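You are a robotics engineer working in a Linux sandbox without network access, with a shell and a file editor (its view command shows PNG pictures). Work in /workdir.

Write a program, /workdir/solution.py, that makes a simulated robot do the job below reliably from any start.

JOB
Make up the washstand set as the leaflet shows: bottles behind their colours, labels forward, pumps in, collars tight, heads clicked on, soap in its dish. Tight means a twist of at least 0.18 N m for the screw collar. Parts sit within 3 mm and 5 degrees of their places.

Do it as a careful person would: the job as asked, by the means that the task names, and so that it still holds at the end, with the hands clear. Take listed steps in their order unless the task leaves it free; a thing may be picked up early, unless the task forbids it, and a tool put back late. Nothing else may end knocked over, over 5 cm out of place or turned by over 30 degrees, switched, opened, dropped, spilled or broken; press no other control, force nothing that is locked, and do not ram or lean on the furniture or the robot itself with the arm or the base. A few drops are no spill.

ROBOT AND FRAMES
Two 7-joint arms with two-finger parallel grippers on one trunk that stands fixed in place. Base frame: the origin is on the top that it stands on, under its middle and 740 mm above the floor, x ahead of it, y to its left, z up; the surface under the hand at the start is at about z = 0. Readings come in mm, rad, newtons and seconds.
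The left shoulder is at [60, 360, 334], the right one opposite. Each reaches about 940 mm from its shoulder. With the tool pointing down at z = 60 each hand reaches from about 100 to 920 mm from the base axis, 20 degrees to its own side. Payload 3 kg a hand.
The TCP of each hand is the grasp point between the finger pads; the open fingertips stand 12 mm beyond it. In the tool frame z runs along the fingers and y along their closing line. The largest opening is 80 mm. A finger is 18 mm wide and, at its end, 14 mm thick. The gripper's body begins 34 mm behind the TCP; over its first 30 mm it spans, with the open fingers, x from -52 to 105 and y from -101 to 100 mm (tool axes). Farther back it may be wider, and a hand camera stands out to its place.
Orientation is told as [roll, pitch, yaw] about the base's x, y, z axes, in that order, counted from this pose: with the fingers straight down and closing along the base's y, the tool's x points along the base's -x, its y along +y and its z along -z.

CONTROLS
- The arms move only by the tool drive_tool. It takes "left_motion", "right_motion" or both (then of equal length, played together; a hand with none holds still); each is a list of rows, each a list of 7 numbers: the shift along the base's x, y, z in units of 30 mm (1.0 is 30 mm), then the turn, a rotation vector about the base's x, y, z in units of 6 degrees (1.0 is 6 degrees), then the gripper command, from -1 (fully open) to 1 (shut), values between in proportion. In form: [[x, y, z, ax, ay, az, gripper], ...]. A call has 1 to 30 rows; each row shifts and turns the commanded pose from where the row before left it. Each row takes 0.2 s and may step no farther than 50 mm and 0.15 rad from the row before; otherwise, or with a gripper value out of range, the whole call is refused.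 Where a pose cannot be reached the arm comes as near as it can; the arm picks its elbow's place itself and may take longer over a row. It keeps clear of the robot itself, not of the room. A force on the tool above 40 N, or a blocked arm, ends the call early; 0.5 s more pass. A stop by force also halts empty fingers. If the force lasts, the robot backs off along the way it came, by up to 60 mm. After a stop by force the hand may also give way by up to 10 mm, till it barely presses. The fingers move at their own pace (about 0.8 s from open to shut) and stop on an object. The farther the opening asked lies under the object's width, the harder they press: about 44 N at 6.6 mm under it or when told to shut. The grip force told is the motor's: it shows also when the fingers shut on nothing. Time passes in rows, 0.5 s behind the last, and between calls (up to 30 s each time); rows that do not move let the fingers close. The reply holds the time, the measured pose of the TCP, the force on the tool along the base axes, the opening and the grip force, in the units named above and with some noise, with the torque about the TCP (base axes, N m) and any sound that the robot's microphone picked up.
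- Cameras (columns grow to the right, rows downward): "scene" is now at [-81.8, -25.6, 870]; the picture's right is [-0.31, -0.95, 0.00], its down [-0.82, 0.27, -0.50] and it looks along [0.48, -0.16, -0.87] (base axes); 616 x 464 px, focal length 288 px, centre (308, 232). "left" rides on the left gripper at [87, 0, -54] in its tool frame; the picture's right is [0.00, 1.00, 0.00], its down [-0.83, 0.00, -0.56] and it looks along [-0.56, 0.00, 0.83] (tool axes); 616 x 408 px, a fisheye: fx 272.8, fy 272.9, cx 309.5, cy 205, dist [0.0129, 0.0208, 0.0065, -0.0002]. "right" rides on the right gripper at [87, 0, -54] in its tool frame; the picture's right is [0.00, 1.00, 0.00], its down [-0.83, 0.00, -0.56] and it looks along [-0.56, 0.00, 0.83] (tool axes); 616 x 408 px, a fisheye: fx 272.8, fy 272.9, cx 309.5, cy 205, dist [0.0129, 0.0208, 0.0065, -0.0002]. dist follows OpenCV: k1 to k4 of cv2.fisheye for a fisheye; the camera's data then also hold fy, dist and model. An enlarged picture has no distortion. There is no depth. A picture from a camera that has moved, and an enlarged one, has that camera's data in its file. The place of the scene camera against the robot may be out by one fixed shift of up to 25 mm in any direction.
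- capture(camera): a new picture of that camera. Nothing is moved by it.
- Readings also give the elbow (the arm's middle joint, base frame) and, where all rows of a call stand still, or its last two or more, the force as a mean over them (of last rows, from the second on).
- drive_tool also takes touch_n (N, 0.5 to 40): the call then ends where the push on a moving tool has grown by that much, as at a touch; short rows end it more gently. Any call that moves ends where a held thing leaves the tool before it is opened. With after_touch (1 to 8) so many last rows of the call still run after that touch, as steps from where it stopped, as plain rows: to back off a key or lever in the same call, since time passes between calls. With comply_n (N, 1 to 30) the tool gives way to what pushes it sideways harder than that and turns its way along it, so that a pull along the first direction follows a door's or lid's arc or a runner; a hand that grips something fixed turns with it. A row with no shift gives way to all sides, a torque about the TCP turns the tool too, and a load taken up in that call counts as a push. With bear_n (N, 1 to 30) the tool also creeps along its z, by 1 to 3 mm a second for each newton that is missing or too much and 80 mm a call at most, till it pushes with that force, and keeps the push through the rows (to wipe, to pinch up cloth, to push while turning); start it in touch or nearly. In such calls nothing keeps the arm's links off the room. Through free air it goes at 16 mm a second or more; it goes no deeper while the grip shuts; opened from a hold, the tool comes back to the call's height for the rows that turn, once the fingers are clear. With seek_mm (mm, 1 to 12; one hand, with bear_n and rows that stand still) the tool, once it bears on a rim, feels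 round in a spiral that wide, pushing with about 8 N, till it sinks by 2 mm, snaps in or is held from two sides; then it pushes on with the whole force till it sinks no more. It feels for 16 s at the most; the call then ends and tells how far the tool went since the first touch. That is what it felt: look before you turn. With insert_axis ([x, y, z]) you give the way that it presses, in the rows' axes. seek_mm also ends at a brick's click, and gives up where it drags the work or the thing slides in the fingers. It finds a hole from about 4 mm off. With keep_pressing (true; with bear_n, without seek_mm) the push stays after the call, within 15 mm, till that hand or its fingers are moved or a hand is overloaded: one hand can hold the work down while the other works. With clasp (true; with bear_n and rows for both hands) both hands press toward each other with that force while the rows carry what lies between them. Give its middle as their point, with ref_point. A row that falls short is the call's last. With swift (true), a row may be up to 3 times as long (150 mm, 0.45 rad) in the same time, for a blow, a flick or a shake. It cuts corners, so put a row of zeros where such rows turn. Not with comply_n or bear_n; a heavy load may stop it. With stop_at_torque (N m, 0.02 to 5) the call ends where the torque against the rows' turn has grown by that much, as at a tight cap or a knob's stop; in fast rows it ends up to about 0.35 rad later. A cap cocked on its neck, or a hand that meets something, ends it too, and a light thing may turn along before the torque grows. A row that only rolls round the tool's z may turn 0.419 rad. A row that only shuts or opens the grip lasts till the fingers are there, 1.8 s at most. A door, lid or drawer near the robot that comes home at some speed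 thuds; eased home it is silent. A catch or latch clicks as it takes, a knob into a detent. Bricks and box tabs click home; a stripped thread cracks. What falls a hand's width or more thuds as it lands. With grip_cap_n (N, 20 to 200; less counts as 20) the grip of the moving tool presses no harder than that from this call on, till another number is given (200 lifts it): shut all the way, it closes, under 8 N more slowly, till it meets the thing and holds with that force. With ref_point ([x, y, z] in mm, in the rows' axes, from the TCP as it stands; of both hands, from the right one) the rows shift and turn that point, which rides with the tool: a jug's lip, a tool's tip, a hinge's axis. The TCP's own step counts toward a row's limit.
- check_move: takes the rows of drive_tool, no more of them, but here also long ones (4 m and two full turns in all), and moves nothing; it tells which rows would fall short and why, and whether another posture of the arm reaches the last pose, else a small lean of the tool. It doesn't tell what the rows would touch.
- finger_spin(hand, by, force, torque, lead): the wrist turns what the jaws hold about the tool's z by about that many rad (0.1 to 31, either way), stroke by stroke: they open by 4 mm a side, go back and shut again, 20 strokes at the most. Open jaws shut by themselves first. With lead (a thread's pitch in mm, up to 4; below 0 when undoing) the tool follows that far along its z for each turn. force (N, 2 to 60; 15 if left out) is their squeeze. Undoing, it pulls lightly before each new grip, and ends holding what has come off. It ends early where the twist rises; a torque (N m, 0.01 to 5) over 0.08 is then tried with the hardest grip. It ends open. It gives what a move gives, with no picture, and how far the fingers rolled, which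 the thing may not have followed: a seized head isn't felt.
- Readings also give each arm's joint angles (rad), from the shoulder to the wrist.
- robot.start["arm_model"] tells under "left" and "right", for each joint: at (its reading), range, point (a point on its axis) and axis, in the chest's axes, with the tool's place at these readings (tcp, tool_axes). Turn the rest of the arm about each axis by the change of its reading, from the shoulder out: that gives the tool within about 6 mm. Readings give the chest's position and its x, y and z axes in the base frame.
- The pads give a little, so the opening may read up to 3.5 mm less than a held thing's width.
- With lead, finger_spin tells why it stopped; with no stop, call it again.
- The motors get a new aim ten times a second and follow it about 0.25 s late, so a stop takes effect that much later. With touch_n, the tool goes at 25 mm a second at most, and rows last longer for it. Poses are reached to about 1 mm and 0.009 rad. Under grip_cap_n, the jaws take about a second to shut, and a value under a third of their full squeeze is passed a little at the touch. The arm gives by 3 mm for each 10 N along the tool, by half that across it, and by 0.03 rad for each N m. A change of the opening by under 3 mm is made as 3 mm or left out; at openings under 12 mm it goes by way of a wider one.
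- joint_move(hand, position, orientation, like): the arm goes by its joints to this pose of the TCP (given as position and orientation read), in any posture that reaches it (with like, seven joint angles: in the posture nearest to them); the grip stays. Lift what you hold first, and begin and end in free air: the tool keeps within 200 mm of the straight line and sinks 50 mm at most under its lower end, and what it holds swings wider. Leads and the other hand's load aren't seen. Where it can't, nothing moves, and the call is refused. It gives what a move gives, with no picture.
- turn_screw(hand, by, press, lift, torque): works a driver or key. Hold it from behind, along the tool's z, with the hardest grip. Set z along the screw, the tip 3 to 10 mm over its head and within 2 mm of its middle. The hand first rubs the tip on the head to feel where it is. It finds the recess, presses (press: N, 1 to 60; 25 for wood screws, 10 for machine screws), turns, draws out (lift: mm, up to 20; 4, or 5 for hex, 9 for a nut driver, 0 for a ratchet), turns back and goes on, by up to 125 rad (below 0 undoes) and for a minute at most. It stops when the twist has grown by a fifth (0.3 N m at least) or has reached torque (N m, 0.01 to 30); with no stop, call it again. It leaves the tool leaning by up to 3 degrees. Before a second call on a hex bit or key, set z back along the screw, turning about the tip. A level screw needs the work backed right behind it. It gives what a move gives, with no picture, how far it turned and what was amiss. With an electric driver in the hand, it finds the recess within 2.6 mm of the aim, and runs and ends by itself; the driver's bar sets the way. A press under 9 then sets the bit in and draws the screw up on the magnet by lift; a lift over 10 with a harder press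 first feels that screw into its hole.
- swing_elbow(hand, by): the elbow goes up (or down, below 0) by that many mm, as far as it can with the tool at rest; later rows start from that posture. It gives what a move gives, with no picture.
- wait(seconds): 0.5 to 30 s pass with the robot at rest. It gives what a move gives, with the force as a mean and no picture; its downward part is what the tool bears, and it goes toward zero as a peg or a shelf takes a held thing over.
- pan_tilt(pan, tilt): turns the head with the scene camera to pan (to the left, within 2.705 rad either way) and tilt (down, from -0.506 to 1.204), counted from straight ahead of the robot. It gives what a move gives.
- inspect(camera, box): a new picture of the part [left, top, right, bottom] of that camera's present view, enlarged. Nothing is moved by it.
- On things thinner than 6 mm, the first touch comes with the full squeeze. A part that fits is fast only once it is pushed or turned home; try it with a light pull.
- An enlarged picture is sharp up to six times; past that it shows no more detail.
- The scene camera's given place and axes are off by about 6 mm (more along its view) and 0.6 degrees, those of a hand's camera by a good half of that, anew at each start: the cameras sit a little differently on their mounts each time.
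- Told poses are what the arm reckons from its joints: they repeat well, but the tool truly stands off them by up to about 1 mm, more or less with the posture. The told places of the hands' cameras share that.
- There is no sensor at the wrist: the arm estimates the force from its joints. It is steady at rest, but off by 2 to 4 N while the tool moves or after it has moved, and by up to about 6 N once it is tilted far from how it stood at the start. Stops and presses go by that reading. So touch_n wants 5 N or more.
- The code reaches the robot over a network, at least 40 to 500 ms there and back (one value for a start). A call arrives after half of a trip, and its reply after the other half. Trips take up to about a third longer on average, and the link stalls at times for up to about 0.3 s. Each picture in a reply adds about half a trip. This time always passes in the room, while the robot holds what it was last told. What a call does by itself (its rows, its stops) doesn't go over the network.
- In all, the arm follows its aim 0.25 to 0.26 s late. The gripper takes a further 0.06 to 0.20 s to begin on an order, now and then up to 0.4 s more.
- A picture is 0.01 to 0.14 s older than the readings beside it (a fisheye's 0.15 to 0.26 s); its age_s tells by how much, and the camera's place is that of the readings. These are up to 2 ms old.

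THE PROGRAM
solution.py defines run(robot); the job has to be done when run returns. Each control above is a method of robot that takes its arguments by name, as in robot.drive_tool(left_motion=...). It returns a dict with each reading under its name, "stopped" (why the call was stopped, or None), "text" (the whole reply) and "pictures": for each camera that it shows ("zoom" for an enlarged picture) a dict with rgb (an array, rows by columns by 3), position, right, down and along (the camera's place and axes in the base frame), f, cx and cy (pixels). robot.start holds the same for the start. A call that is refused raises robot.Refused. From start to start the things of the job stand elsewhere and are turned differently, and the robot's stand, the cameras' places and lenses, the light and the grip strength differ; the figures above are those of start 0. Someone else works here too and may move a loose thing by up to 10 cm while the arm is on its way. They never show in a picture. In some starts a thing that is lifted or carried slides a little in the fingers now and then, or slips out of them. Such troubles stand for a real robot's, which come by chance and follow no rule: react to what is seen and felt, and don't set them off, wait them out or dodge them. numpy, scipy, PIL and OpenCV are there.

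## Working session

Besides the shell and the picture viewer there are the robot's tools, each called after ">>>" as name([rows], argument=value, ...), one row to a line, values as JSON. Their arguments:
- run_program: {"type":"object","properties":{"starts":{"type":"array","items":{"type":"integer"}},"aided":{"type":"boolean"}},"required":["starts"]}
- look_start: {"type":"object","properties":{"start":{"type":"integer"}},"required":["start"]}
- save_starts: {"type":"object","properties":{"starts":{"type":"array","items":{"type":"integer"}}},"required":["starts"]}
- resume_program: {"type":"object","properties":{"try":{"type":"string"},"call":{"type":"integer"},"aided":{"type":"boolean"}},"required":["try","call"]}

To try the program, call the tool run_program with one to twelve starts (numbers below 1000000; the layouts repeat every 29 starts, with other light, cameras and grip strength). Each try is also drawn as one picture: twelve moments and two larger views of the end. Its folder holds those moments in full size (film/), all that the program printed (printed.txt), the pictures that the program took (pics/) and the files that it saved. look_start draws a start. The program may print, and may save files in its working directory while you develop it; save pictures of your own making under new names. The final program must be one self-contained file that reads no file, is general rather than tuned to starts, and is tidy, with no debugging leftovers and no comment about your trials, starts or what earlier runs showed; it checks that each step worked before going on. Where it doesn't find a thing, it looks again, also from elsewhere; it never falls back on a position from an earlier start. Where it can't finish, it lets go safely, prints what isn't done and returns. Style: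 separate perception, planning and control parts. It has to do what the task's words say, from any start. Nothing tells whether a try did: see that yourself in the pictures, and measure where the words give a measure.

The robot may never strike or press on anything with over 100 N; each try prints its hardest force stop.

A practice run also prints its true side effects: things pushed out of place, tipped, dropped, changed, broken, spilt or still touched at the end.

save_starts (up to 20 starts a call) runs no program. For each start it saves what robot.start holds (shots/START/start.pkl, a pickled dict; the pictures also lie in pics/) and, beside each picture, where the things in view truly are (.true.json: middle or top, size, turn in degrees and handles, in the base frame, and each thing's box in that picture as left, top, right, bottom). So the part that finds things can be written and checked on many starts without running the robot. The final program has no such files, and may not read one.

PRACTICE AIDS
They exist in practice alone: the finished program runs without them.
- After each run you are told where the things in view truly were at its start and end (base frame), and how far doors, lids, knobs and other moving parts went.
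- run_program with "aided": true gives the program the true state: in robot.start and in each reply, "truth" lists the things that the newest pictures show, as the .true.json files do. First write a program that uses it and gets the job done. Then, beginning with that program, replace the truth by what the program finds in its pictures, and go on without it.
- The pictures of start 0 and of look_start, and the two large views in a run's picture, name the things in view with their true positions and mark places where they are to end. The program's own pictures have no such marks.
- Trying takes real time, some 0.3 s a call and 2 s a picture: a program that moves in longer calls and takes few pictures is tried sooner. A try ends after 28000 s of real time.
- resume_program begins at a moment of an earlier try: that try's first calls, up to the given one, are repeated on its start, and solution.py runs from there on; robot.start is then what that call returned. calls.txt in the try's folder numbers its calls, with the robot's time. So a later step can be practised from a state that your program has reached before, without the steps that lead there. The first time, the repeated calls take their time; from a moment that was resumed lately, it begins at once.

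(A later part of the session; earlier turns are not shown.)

View /workdir/runs/051_start217/film.png

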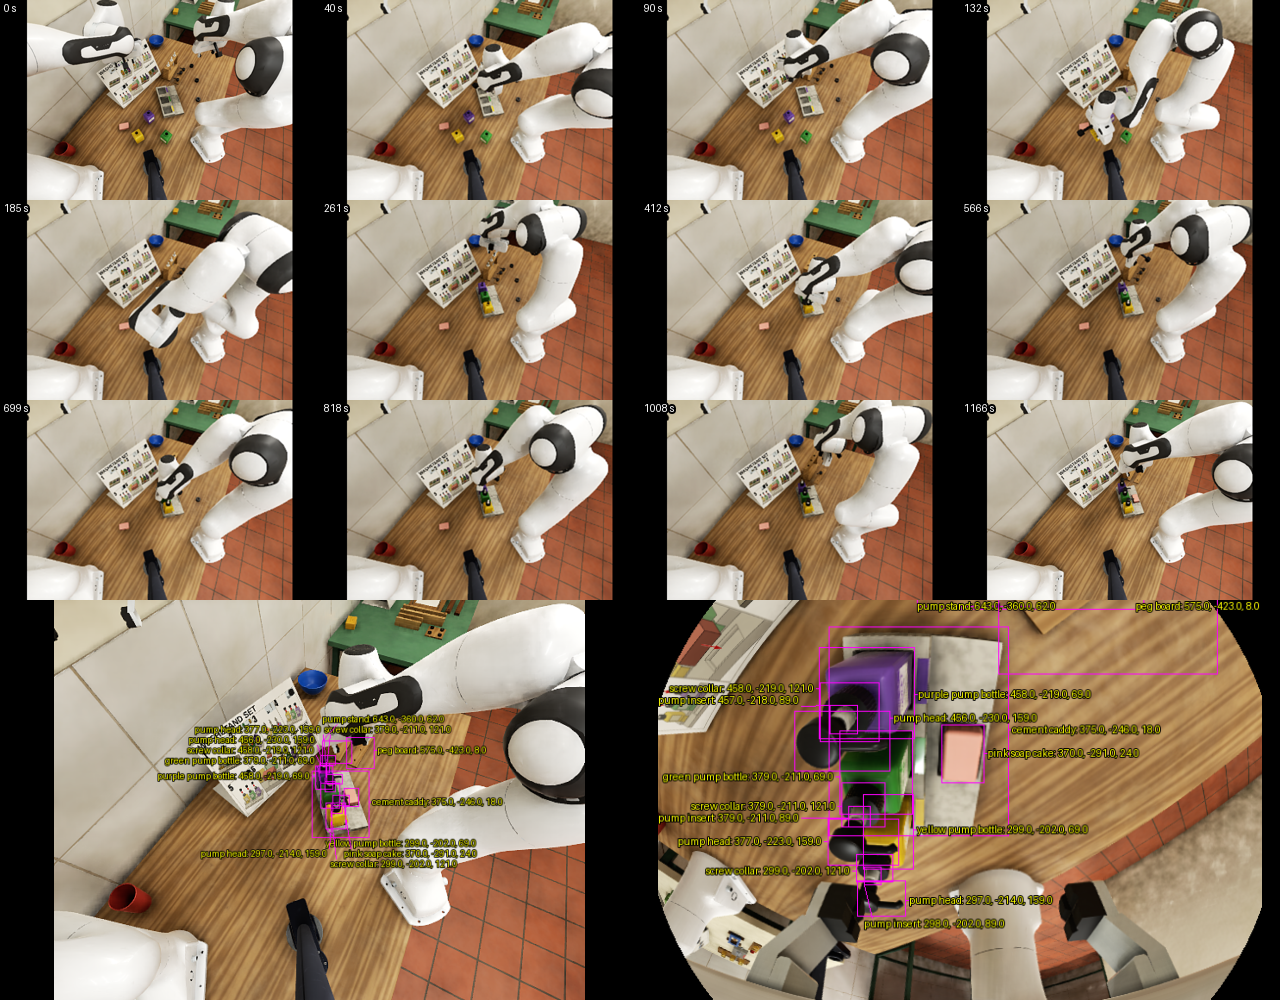

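>>> run_program(starts=[220,221,222,223,224,225,226,227,228,229])

```text
start 220: the program ran to its end; ended at 1116 s after 680 calls; force stops 0; side effects: none; picture: runs/052_start220/film.png
truly, at the start (base frame, mm): cement caddy middle [380.0, -202.0, 18.0], turned -114.0 degrees; yellow pump bottle middle [452.0, 60.0, 57.0], turned -41.0 degrees; pump insert middle [451.0, -434.0, 89.0], turned -102.0 degrees; green pump bottle middle [221.0, -4.0, 57.0], turned -88.0 degrees; pump insert middle [438.0, -492.0, 89.0], turned -102.0 degrees; purple pump bottle middle [325.0, 44.0, 57.0], turned -118.0 degrees; pump insert middle [425.0, -551.0, 89.0], turned -102.0 degrees; pink soap cake middle [150.0, -84.0, 12.0], turned 169.0 degrees; screw collar middle [207.0, -441.0, 9.0], turned -88.0 degrees; pump head middle [338.0, -400.0, 20.0], turned 90.0 degrees; screw collar middle [152.0, -503.0, 9.0], turned -110.0 degrees; pump head middle [338.0, -462.0, 20.0], turned 90.0 degrees; screw collar middle [219.0, -564.0, 9.0], turned -106.0 degrees; pump head middle [338.0, -524.0, 20.0], turned 90.0 degrees; pump stand middle [438.0, -492.0, 62.0], turned -102.0 degrees; washstand set leaflet middle [657.0, -125.0, 133.0], turned -87.0 degrees
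truly, at the end (base frame, mm): cement caddy middle [380.0, -202.0, 18.0], turned -114.0 degrees; yellow pump bottle middle [444.0, -143.0, 69.0], turned -115.0 degrees; pump insert middle [412.0, -218.0, 89.0], turned -121.0 degrees; green pump bottle middle [411.0, -217.0, 69.0], turned -115.0 degrees; pump insert middle [379.0, -289.0, 89.0], turned -62.0 degrees; purple pump bottle middle [379.0, -289.0, 69.0], turned -115.0 degrees; pump insert middle [444.0, -143.0, 89.0], turned -128.0 degrees; pink soap cake middle [338.0, -182.0, 24.0], turned -115.0 degrees; screw collar middle [444.0, -143.0, 121.0], turned -156.0 degrees; pump head middle [433.0, -138.0, 159.0], turned -114.0 degrees; screw collar middle [411.0, -217.0, 121.0], turned 135.0 degrees; pump head middle [401.0, -213.0, 159.0], turned -114.0 degrees; screw collar middle [379.0, -289.0, 121.0], turned 71.0 degrees; pump head middle [368.0, -284.0, 159.0], turned -114.0 degrees; peg board middle [326.0, -462.0, 8.0], turned -90.0 degrees; pump stand middle [438.0, -492.0, 62.0], turned -102.0 degrees
Mishap: the soap does not sit well in its place.
The washstand set is made up.

start 221: the program ran to its end; ended at 1225 s after 687 calls; force stops 0; side effects: none; picture: runs/052_start221/film.png
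truly, at the start (base frame, mm): cement caddy middle [362.0, -255.0, 18.0], turned -96.0 degrees; yellow pump bottle middle [196.0, 100.0, 57.0], turned 12.0 degrees; pump insert middle [641.0, -258.0, 89.0], turned -56.0 degrees; green pump bottle middle [100.0, -160.0, 57.0], turned -27.0 degrees; pump insert middle [674.0, -308.0, 89.0], turned -56.0 degrees; purple pump bottle middle [211.0, -39.0, 57.0], turned -14.0 degrees; pump insert middle [708.0, -357.0, 89.0], turned -56.0 degrees; pink soap cake middle [399.0, -6.0, 12.0], turned 98.0 degrees; screw collar middle [366.0, -494.0, 9.0], turned -76.0 degrees; pump head middle [542.0, -349.0, 20.0], turned 141.0 degrees; screw collar middle [411.0, -455.0, 9.0], turned -52.0 degrees; pump head middle [590.0, -388.0, 20.0], turned 141.0 degrees; screw collar middle [538.0, -481.0, 9.0], turned -111.0 degrees; pump head middle [638.0, -427.0, 20.0], turned 141.0 degrees; washstand set leaflet middle [568.0, 51.0, 133.0], turned -43.0 degrees; peg board middle [583.0, -397.0, 8.0], turned -39.0 degrees
truly, at the end (base frame, mm): cement caddy middle [362.0, -255.0, 18.0], turned -96.0 degrees; yellow pump bottle middle [405.0, -179.0, 69.0], turned -98.0 degrees; pump insert middle [388.0, -337.0, 89.0], turned 40.0 degrees; green pump bottle middle [396.0, -258.0, 69.0], turned -96.0 degrees; pump insert middle [405.0, -179.0, 89.0], turned -144.0 degrees; purple pump bottle middle [388.0, -338.0, 69.0], turned -97.0 degrees; pump insert middle [396.0, -258.0, 89.0], turned 172.0 degrees; pink soap cake middle [318.0, -250.0, 24.0], turned 84.0 degrees; screw collar middle [405.0, -179.0, 121.0], turned -51.0 degrees; pump head middle [384.0, -257.0, 159.0], turned -96.0 degrees; screw collar middle [396.0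, -258.0, 121.0], turned 78.0 degrees; pump head middle [393.0, -178.0, 159.0], turned -95.0 degrees; screw collar middle [388.0, -338.0, 121.0], turned 66.0 degrees; pump head middle [376.0, -336.0, 159.0], turned -96.0 degrees; peg board middle [583.0, -397.0, 8.0], turned -39.0 degrees; washstand set leaflet middle [568.0, 51.0, 133.0], turned -43.0 degrees
The washstand set is made up.

start 222: the program ran to its end; ended at 1359 s after 673 calls; force stops 0; side effects: none; picture: runs/052_start222/film.png
truly, at the start (base frame, mm): cement caddy middle [369.0, -185.0, 18.0], turned 21.0 degrees; yellow pump bottle middle [141.0, 66.0, 57.0], turned -61.0 degrees; pump insert middle [633.0, -286.0, 89.0], turned -60.0 degrees; green pump bottle middle [116.0, -73.0, 57.0], turned -42.0 degrees; pump insert middle [664.0, -338.0, 89.0], turned -60.0 degrees; purple pump bottle middle [229.0, -83.0, 57.0], turned -18.0 degrees; pump insert middle [694.0, -390.0, 89.0], turned -60.0 degrees; pink soap cake middle [254.0, 113.0, 12.0], turned -94.0 degrees; screw collar middle [449.0, -373.0, 9.0], turned -11.0 degrees; pump head middle [543.0, -386.0, 20.0], turned 134.0 degrees; screw collar middle [430.0, -533.0, 9.0], turned -82.0 degrees; pump head middle [564.0, -437.0, 20.0], turned -34.0 degrees; screw collar middle [489.0, -471.0, 9.0], turned -42.0 degrees; pump head middle [629.0, -475.0, 20.0], turned 134.0 degrees; washstand set leaflet middle [521.0, 74.0, 133.0], turned -47.0 degrees; peg board middle [578.0, -438.0, 8.0], turned -46.0 degrees
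truly, at the end (base frame, mm): cement caddy middle [369.0, -185.0, 18.0], turned 20.0 degrees; yellow pump bottle middle [282.0, -181.0, 69.0], turned 20.0 degrees; pump insert middle [432.0, -124.0, 89.0], turned 90.0 degrees; green pump bottle middle [357.0, -151.0, 69.0], turned 20.0 degrees; pump insert middle [357.0, -151.0, 89.0], turned 131.0 degrees; purple pump bottle middle [432.0, -124.0, 69.0], turned 20.0 degrees; pump insert middle [281.0, -181.0, 89.0], turned 35.0 degrees; pink soap cake middle [385.0, -227.0, 24.0], turned 20.0 degrees; screw collar middle [357.0, -151.0, 121.0], turned 25.0 degrees; pump head middle [436.0, -135.0, 159.0], turned 20.0 degrees; screw collar middle [432.0, -124.0, 121.0], turned -33.0 degrees; pump head middle [361.0, -162.0, 159.0], turned 18.0 degrees; screw collar middle [282.0, -181.0, 121.0], turned 179.0 degrees; pump head middle [285.0, -192.0, 159.0], turned 21.0 degrees; washstand set leaflet middle [521.0, 74.0, 133.0], turned -47.0 degrees; pump stand middle [664.0, -338.0, 62.0], turned -60.0 degrees
Mishap: the arm was stopped: stopped (right hand): the held thing left the tool; the commanded pose is now the measured one.
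The washstand set is made up.

start 223: the program ran to its end; ended at 1231 s after 653 calls; force stops 0; side effects: none; picture: runs/052_start223/film.png
truly, at the start (base frame, mm): cement caddy middle [422.0, -189.0, 18.0], turned -46.0 degrees; yellow pump bottle middle [227.0, 54.0, 57.0], turned -86.0 degrees; pump insert middle [652.0, -240.0, 89.0], turned -51.0 degrees; green pump bottle middle [135.0, -150.0, 57.0], turned -48.0 degrees; pump insert middle [690.0, -287.0, 89.0], turned -51.0 degrees; purple pump bottle middle [319.0, -6.0, 57.0], turned -60.0 degrees; pump insert middle [728.0, -333.0, 89.0], turned -51.0 degrees; pink soap cake middle [212.0, -181.0, 12.0], turned -114.0 degrees; screw collar middle [360.0, -461.0, 9.0], turned -65.0 degrees; pump head middle [524.0, -359.0, 20.0], turned 162.0 degrees; screw collar middle [448.0, -531.0, 9.0], turned -56.0 degrees; pump head middle [583.0, -378.0, 20.0], turned 162.0 degrees; screw collar middle [474.0, -581.0, 9.0], turned -45.0 degrees; pump head middle [642.0, -397.0, 20.0], turned 162.0 degrees; washstand set leaflet middle [523.0, 19.0, 133.0], turned -46.0 degrees; pump stand middle [690.0, -287.0, 62.0], turned -51.0 degrees
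truly, at the end (base frame, mm): cement caddy middle [422.0, -189.0, 18.0], turned -46.0 degrees; yellow pump bottle middle [390.0, -107.0, 69.0], turned -46.0 degrees; pump insert middle [447.0, -164.0, 89.0], turned -167.0 degrees; green pump bottle middle [447.0, -164.0, 69.0], turned -47.0 degrees; pump insert middle [391.0, -107.0, 89.0], turned 176.0 degrees; purple pump bottle middle [503.0, -222.0, 69.0], turned -46.0 degrees; pump insert middle [503.0, -222.0, 89.0], turned 9.0 degrees; pink soap cake middle [390.0, -219.0, 24.0], turned -46.0 degrees; screw collar middle [503.0, -222.0, 121.0], turned -2.0 degrees; pump head middle [438.0, -173.0, 159.0], turned -46.0 degrees; screw collar middle [390.0, -107.0, 121.0], turned -14.0 degrees; pump head middle [495.0, -230.0, 159.0], turned -46.0 degrees; screw collar middle [447.0, -164.0, 121.0], turned -41.0 degrees; pump head middle [382.0, -115.0, 159.0], turned -46.0 degrees; peg board middle [580.0, -389.0, 8.0], turned -18.0 degrees; washstand set leaflet middle [523.0, 19.0, 133.0], turned -46.0 degrees
The washstand set is made up.

start 224: the program ran to its end; ended at 1496 s after 899 calls; force stops 0; side effects: none; picture: runs/052_start224/film.png
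truly, at the start (base frame, mm): cement caddy middle [215.0, -171.0, 18.0], turned -3.0 degrees; yellow pump bottle middle [350.0, 126.0, 57.0], turned -76.0 degrees; pump insert middle [400.0, -450.0, 89.0], turned -90.0 degrees; green pump bottle middle [144.0, -30.0, 57.0], turned -108.0 degrees; pump insert middle [400.0, -510.0, 89.0], turned -90.0 degrees; purple pump bottle middle [247.0, -25.0, 57.0], turned 44.0 degrees; pump insert middle [400.0, -570.0, 89.0], turned -90.0 degrees; pink soap cake middle [172.0, -310.0, 12.0], turned 88.0 degrees; screw collar middle [177.0, -420.0, 9.0], turned -93.0 degrees; pump head middle [303.0, -389.0, 20.0], turned 85.0 degrees; screw collar middle [119.0, -483.0, 9.0], turned -78.0 degrees; pump head middle [298.0, -451.0, 20.0], turned 85.0 degrees; screw collar middle [228.0, -583.0, 9.0], turned 17.0 degrees; pump head middle [292.0, -513.0, 20.0], turned 85.0 degrees; washstand set leaflet middle [582.0, -216.0, 133.0], turned -83.0 degrees; pump stand middle [400.0, -510.0, 62.0], turned -90.0 degrees
truly, at the end (base frame, mm): cement caddy middle [276.0, -186.0, 18.0], turned -3.0 degrees; yellow pump bottle middle [197.0, -147.0, 69.0], turned -3.0 degrees; pump insert middle [359.0, -154.0, 89.0], turned -165.0 degrees; green pump bottle middle [277.0, -152.0, 69.0], turned -3.0 degrees; pump insert middle [277.0, -152.0, 89.0], turned -49.0 degrees; purple pump bottle middle [358.0, -155.0, 69.0], turned -3.0 degrees; pump insert middle [197.0, -147.0, 89.0], turned -21.0 degrees; pink soap cake middle [273.0, -230.0, 24.0], turned -3.0 degrees; screw collar middle [358.0, -155.0, 121.0], turned 70.0 degrees; pump head middle [358.0, -166.0, 159.0], turned -3.0 degrees; screw collar middle [277.0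, -152.0, 121.0], turned -165.0 degrees; pump head middle [276.0, -164.0, 159.0], turned -3.0 degrees; screw collar middle [197.0, -147.0, 121.0], turned 167.0 degrees; pump head middle [197.0, -158.0, 159.0], turned -3.0 degrees; washstand set leaflet middle [582.0, -216.0, 133.0], turned -83.0 degrees; peg board middle [286.0, -450.0, 8.0], turned -95.0 degrees
Mishap: the caddy is not where it was.
Mishap: the hand did not get down to the soap.
The washstand set is made up.

start 225: the program ran to its end; ended at 1175 s after 622 calls; force stops 2, the hardest at 42 N; side effects: none; picture: runs/052_start225/film.png
truly, at the start (base frame, mm): cement caddy middle [378.0, -158.0, 18.0], turned 40.0 degrees; yellow pump bottle middle [227.0, 52.0, 57.0], turned 141.0 degrees; pump insert middle [575.0, -247.0, 89.0], turned -52.0 degrees; green pump bottle middle [125.0, -21.0, 57.0], turned -111.0 degrees; pump insert middle [612.0, -294.0, 89.0], turned -52.0 degrees; purple pump bottle middle [163.0, -101.0, 57.0], turned -57.0 degrees; pump insert middle [649.0, -342.0, 89.0], turned -52.0 degrees; pink soap cake middle [308.0, -431.0, 12.0], turned 137.0 degrees; screw collar middle [433.0, -404.0, 9.0], turned -91.0 degrees; pump head middle [480.0, -305.0, 20.0], turned 123.0 degrees; screw collar middle [615.0, -456.0, 9.0], turned -14.0 degrees; pump head middle [514.0, -356.0, 20.0], turned 123.0 degrees; screw collar middle [495.0, -591.0, 9.0], turned 38.0 degrees; pump head middle [548.0, -408.0, 20.0], turned 123.0 degrees; washstand set leaflet middle [504.0, 110.0, 133.0], turned -38.0 degrees; pump stand middle [612.0, -294.0, 62.0], turned -52.0 degrees
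truly, at the end (base frame, mm): cement caddy middle [378.0, -157.0, 18.0], turned 40.0 degrees; yellow pump bottle middle [294.0, -182.0, 69.0], turned 40.0 degrees; pump insert middle [357.0, -131.0, 89.0], turned 129.0 degrees; green pump bottle middle [357.0, -131.0, 69.0], turned 40.0 degrees; pump insert middle [419.0, -80.0, 89.0], turned -118.0 degrees; purple pump bottle middle [418.0, -80.0, 69.0], turned 39.0 degrees; pump insert middle [295.0, -182.0, 89.0], turned 25.0 degrees; pink soap cake middle [407.0, -191.0, 24.0], turned 40.0 degrees; screw collar middle [418.0, -80.0, 121.0], turned 43.0 degrees; pump head middle [303.0, -191.0, 159.0], turned 39.0 degrees; screw collar middle [294.0, -182.0, 121.0], turned 164.0 degrees; pump head middle [426.0, -88.0, 159.0], turned 40.0 degrees; screw collar middle [357.0, -131.0, 121.0], turned 94.0 degrees; pump head middle [364.0, -140.0, 159.0], turned 40.0 degrees; peg board middle [504.0, -363.0, 8.0], turned -57.0 degrees; pump stand middle [612.0, -294.0, 62.0], turned -52.0 degrees
The washstand set is made up.

start 226: the program ran to its end; ended at 1536 s after 725 calls; force stops 0; side effects: none; picture: runs/052_start226/film.png
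truly, at the start (base frame, mm): cement caddy middle [285.0, -212.0, 18.0], turned -35.0 degrees; yellow pump bottle middle [347.0, 118.0, 57.0], turned -141.0 degrees; pump insert middle [408.0, -430.0, 89.0], turned -67.0 degrees; green pump bottle middle [244.0, 9.0, 57.0], turned -101.0 degrees; pump insert middle [431.0, -485.0, 89.0], turned -67.0 degrees; purple pump bottle middle [403.0, 21.0, 57.0], turned -73.0 degrees; pump insert middle [455.0, -541.0, 89.0], turned -67.0 degrees; pink soap cake middle [95.0, 6.0, 12.0], turned -61.0 degrees; screw collar middle [221.0, -455.0, 9.0], turned -102.0 degrees; pump head middle [312.0, -448.0, 20.0], turned 90.0 degrees; screw collar middle [150.0, -522.0, 9.0], turned -81.0 degrees; pump head middle [312.0, -510.0, 20.0], turned 90.0 degrees; screw collar middle [205.0, -551.0, 9.0], turned -111.0 degrees; pump head middle [312.0, -572.0, 20.0], turned 90.0 degrees; washstand set leaflet middle [591.0, -108.0, 133.0], turned -97.0 degrees; pump stand middle [431.0, -485.0, 62.0], turned -67.0 degrees
truly, at the end (base frame, mm): cement caddy middle [285.0, -212.0, 18.0], turned -35.0 degrees; yellow pump bottle middle [240.0, -139.0, 69.0], turned -35.0 degrees; pump insert middle [306.0, -183.0, 89.0], turned -141.0 degrees; green pump bottle middle [306.0, -183.0, 69.0], turned -35.0 degrees; pump insert middle [371.0, -230.0, 89.0], turned 69.0 degrees; purple pump bottle middle [371.0, -230.0, 69.0], turned -37.0 degrees; pump insert middle [241.0, -139.0, 89.0], turned -44.0 degrees; pink soap cake middle [259.0, -249.0, 24.0], turned 145.0 degrees; screw collar middle [371.0, -230.0, 121.0], turned -3.0 degrees; pump head middle [364.0, -240.0, 159.0], turned -35.0 degrees; screw collar middle [306.0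, -183.0, 121.0], turned -37.0 degrees; pump head middle [299.0, -193.0, 159.0], turned -36.0 degrees; screw collar middle [240.0, -139.0, 121.0], turned 40.0 degrees; pump head middle [234.0, -148.0, 159.0], turned -35.0 degrees; pump stand middle [431.0, -485.0, 62.0], turned -67.0 degrees; peg board middle [300.0, -510.0, 8.0], turned -90.0 degrees
The washstand set is made up.

start 227: the program ran to its end; ended at 1140 s after 643 calls; force stops 0; side effects: none; picture: runs/052_start227/film.png
truly, at the start (base frame, mm): cement caddy middle [317.0, -140.0, 18.0], turned -86.0 degrees; yellow pump bottle middle [293.0, 151.0, 57.0], turned 133.0 degrees; pump insert middle [550.0, -227.0, 89.0], turned -34.0 degrees; green pump bottle middle [69.0, 146.0, 57.0], turned -30.0 degrees; pump insert middle [599.0, -261.0, 89.0], turned -34.0 degrees; purple pump bottle middle [201.0, 79.0, 57.0], turned 3.0 degrees; pump insert middle [649.0, -294.0, 89.0], turned -34.0 degrees; pink soap cake middle [22.0, -127.0, 12.0], turned 172.0 degrees; screw collar middle [275.0, -402.0, 9.0], turned -22.0 degrees; pump head middle [436.0, -300.0, 20.0], turned 147.0 degrees; screw collar middle [428.0, -470.0, 9.0], turned -46.0 degrees; pump head middle [483.0, -335.0, 20.0], turned -95.0 degrees; screw collar middle [584.0, -439.0, 9.0], turned -12.0 degrees; pump head middle [540.0, -367.0, 20.0], turned 147.0 degrees; washstand set leaflet middle [585.0, 36.0, 133.0], turned -41.0 degrees; pump stand middle [599.0, -261.0, 62.0], turned -34.0 degrees
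truly, at the end (base frame, mm): cement caddy middle [317.0, -140.0, 18.0], turned -86.0 degrees; yellow pump bottle middle [346.0, -57.0, 69.0], turned -87.0 degrees; pump insert middle [346.0, -57.0, 89.0], turned -160.0 degrees; green pump bottle middle [353.0, -137.0, 69.0], turned -86.0 degrees; pump insert middle [357.0, -217.0, 89.0], turned -88.0 degrees; purple pump bottle middle [357.0, -217.0, 69.0], turned -87.0 degrees; pump insert middle [353.0, -137.0, 89.0], turned -162.0 degrees; pink soap cake middle [271.0, -142.0, 24.0], turned 94.0 degrees; screw collar middle [346.0, -57.0, 121.0], turned -122.0 degrees; pump head middle [334.0, -58.0, 159.0], turned -86.0 degrees; screw collar middle [357.0, -217.0, 121.0], turned -41.0 degrees; pump head middle [341.0, -138.0, 159.0], turned -87.0 degrees; screw collar middle [353.0, -137.0, 121.0], turned -30.0 degrees; pump head middle [345.0, -218.0, 159.0], turned -87.0 degrees; peg board middle [482.0, -344.0, 8.0], turned -33.0 degrees; pump stand middle [599.0, -261.0, 62.0], turned -34.0 degrees
The washstand set is made up.

start 228: the program ran to its end; ended at 1056 s after 596 calls; force stops 0; side effects: none; picture: runs/052_start228/film.png
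truly, at the start (base frame, mm): cement caddy middle [388.0, -273.0, 18.0], turned -149.0 degrees; yellow pump bottle middle [195.0, 10.0, 57.0], turned -32.0 degrees; pump insert middle [607.0, -310.0, 89.0], turned -47.0 degrees; green pump bottle middle [133.0, -105.0, 57.0], turned 23.0 degrees; pump insert middle [648.0, -354.0, 89.0], turned -47.0 degrees; purple pump bottle middle [348.0, -59.0, 57.0], turned -26.0 degrees; pump insert middle [689.0, -398.0, 89.0], turned -47.0 degrees; pink soap cake middle [323.0, 124.0, 12.0], turned -154.0 degrees; screw collar middle [436.0, -452.0, 9.0], turned -42.0 degrees; pump head middle [514.0, -351.0, 20.0], turned 135.0 degrees; screw collar middle [507.0, -460.0, 9.0], turned -28.0 degrees; pump head middle [558.0, -395.0, 20.0], turned 135.0 degrees; screw collar middle [490.0, -538.0, 9.0], turned -11.0 degrees; pump head middle [602.0, -438.0, 20.0], turned 135.0 degrees; washstand set leaflet middle [616.0, -69.0, 133.0], turned -42.0 degrees; peg board middle [550.0, -403.0, 8.0], turned -45.0 degrees
truly, at the end (base frame, mm): cement caddy middle [388.0, -273.0, 18.0], turned -149.0 degrees; yellow pump bottle middle [474.0, -262.0, 69.0], turned -150.0 degrees; pump insert middle [405.0, -303.0, 89.0], turned -180.0 degrees; green pump bottle middle [405.0, -303.0, 69.0], turned -149.0 degrees; pump insert middle [474.0, -262.0, 89.0], turned -135.0 degrees; purple pump bottle middle [337.0, -345.0, 69.0], turned -151.0 degrees; pump insert middle [337.0, -345.0, 89.0], turned 33.0 degrees; pink soap cake middle [364.0, -235.0, 24.0], turned 31.0 degrees; screw collar middle [405.0, -303.0, 121.0], turned -98.0 degrees; pump head middle [468.0, -251.0, 159.0], turned -149.0 degrees; screw collar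 middle [337.0, -345.0, 121.0], turned 64.0 degrees; pump head middle [399.0, -293.0, 159.0], turned -149.0 degrees; screw collar middle [474.0, -262.0, 121.0], turned 68.0 degrees; pump head middle [331.0, -335.0, 159.0], turned -149.0 degrees; washstand set leaflet middle [616.0, -69.0, 133.0], turned -42.0 degrees; peg board middle [550.0, -403.0, 8.0], turned -45.0 degrees
The washstand set is made up.

start 229: the program ran to its end; ended at 1129 s after 717 calls; force stops 0; side effects: none; picture: runs/052_start229/film.png
truly, at the start (base frame, mm): cement caddy middle [250.0, -216.0, 18.0], turned 126.0 degrees; yellow pump bottle middle [355.0, 150.0, 57.0], turned -36.0 degrees; pump insert middle [473.0, -485.0, 89.0], turned -106.0 degrees; green pump bottle middle [177.0, 111.0, 57.0], turned -130.0 degrees; pump insert middle [456.0, -543.0, 89.0], turned -106.0 degrees; purple pump bottle middle [357.0, 14.0, 57.0], turned -49.0 degrees; pump insert middle [440.0, -601.0, 89.0], turned -106.0 degrees; pink soap cake middle [161.0, 18.0, 12.0], turned -113.0 degrees; screw collar middle [196.0, -427.0, 9.0], turned -85.0 degrees; pump head middle [333.0, -438.0, 20.0], turned 98.0 degrees; screw collar middle [125.0, -494.0, 9.0], turned -45.0 degrees; pump head middle [342.0, -499.0, 20.0], turned 98.0 degrees; screw collar middle [229.0, -532.0, 9.0], turned -93.0 degrees; pump head middle [331.0, -553.0, 20.0], turned 96.0 degrees; pump stand middle [456.0, -543.0, 62.0], turned -106.0 degrees; peg board middle [330.0, -501.0, 8.0], turned -82.0 degrees
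truly, at the end (base frame, mm): cement caddy middle [250.0, -216.0, 18.0], turned 126.0 degrees; yellow pump bottle middle [268.0, -302.0, 69.0], turned 125.0 degrees; pump insert middle [176.0, -171.0, 89.0], turned -15.0 degrees; green pump bottle middle [222.0, -236.0, 69.0], turned 125.0 degrees; pump insert middle [269.0, -302.0, 89.0], turned -70.0 degrees; purple pump bottle middle [176.0, -171.0, 69.0], turned 125.0 degrees; pump insert middle [222.0, -236.0, 89.0], turned -38.0 degrees; pink soap cake middle [287.0, -190.0, 24.0], turned -54.0 degrees; screw collar middle [268.0, -302.0, 121.0], turned 134.0 degrees; pump head middle [232.0, -230.0, 159.0], turned 125.0 degrees; screw collar middle [176.0, -171.0, 121.0], turned -174.0 degrees; pump head middle [186.0, -164.0, 159.0], turned 126.0 degrees; screw collar middle [222.0, -236.0, 121.0], turned 157.0 degrees; pump head middle [279.0, -295.0, 159.0], turned 126.0 degrees; washstand set leaflet middle [609.0, -186.0, 133.0], turned -74.0 degrees; peg board middle [330.0, -501.0, 8.0], turned -82.0 degrees
The washstand set is made up.
```

```bash
cd /workdir && cat tmp/chk.py && cmp solution.py tmp/final_e.py && echo same && ls runs | tail -25 && cat runs/052_start224/printed.txt | tail -60
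```

```text
import numpy as np,sys
def check(D):
    for s,(c,b,soap,h) in D.items():
        a=np.radians(c[2]); R=np.array([[np.cos(a),np.sin(a)],[-np.sin(a),np.cos(a)]]); loc=lambda p:R@(np.array(p[:2])-c[:2]); dy=lambda y,m=360:(y-c[2]+m/2)%m-m/2
        bo=[np.linalg.norm(loc(p)-(80*round(loc(p)[0]/80),35.4)) for p in b]
        print(s,'pockets',[round(loc(p)[0]/80) for p in b],'bottle off %.1f mm %d deg'%(max(bo),max(abs(dy(p[2])) for p in b)),'| soap %.1f mm %d deg'%(np.linalg.norm(loc(soap)-(0,-45)),abs(dy(soap[2],180))),'| spouts',max(abs(dy(y)) for y in h))
if __name__=='__main__':
  check({
200:((250,-216,126),[(269,-301,126),(221,-237,125),(176,-171,125)],(286,-189,-54),(126,125,125)),
201:((268,-219,-116),[(334,-163,-117),(299,-234,-117),(264,-306,-117)],(228,-200,-116),(-116,-118,-116)),
202:((383,-297,59),[(311,-347,58),(353,-279,58),(395,-211,58)],(421,-321,-122),(59,59,56)),
203:((432,-274,50),[(354,-312,50),(405,-251,50),(457,-189,49)],(467,-302,-130),(51,50,50)),
204:((379,-187,27),[(291,-191,27),(363,-156,26),(435,-119,26)],(399,-227,-153),(28,28,27)),
205:((397,-240,-176),[(480,-268,-176),(400,-274,-176),(320,-281,-176)],(394,-197,-175),(-175,-176,-176)),
206:((285,-171,164),[(352,-225,164),(275,-205,163),(198,-183,164)],(296,-128,-15),(164,165,165)),
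207:((440,-195,178),[(519,-232,178),(439,-229,178),(359,-228,178)],(444,-152,-2),(177,178,178)),
208:((383,-258,128),[(405,-342,128),(356,-280,127),(306,-216,127)],(417,-230,128),(127,130,129)),
209:((366,-91,-33),[(318,-19,-35),(385,-62,-34),(452,-105,-34)],(341,-129,-33),(-33,-32,-33))})
same
049_start209
050_start15
050_start205
050_start207
050_start23
051_start210
051_start211
051_start212
051_start213
051_start214
051_start215
051_start216
051_start217
051_start218
051_start219
052_start220
052_start221
052_start222
052_start223
052_start224
052_start225
052_start226
052_start227
052_start228
052_start229
Mishap: the caddy is not where it was.
Mishap: the hand did not get down to the soap.
The washstand set is made up.
```

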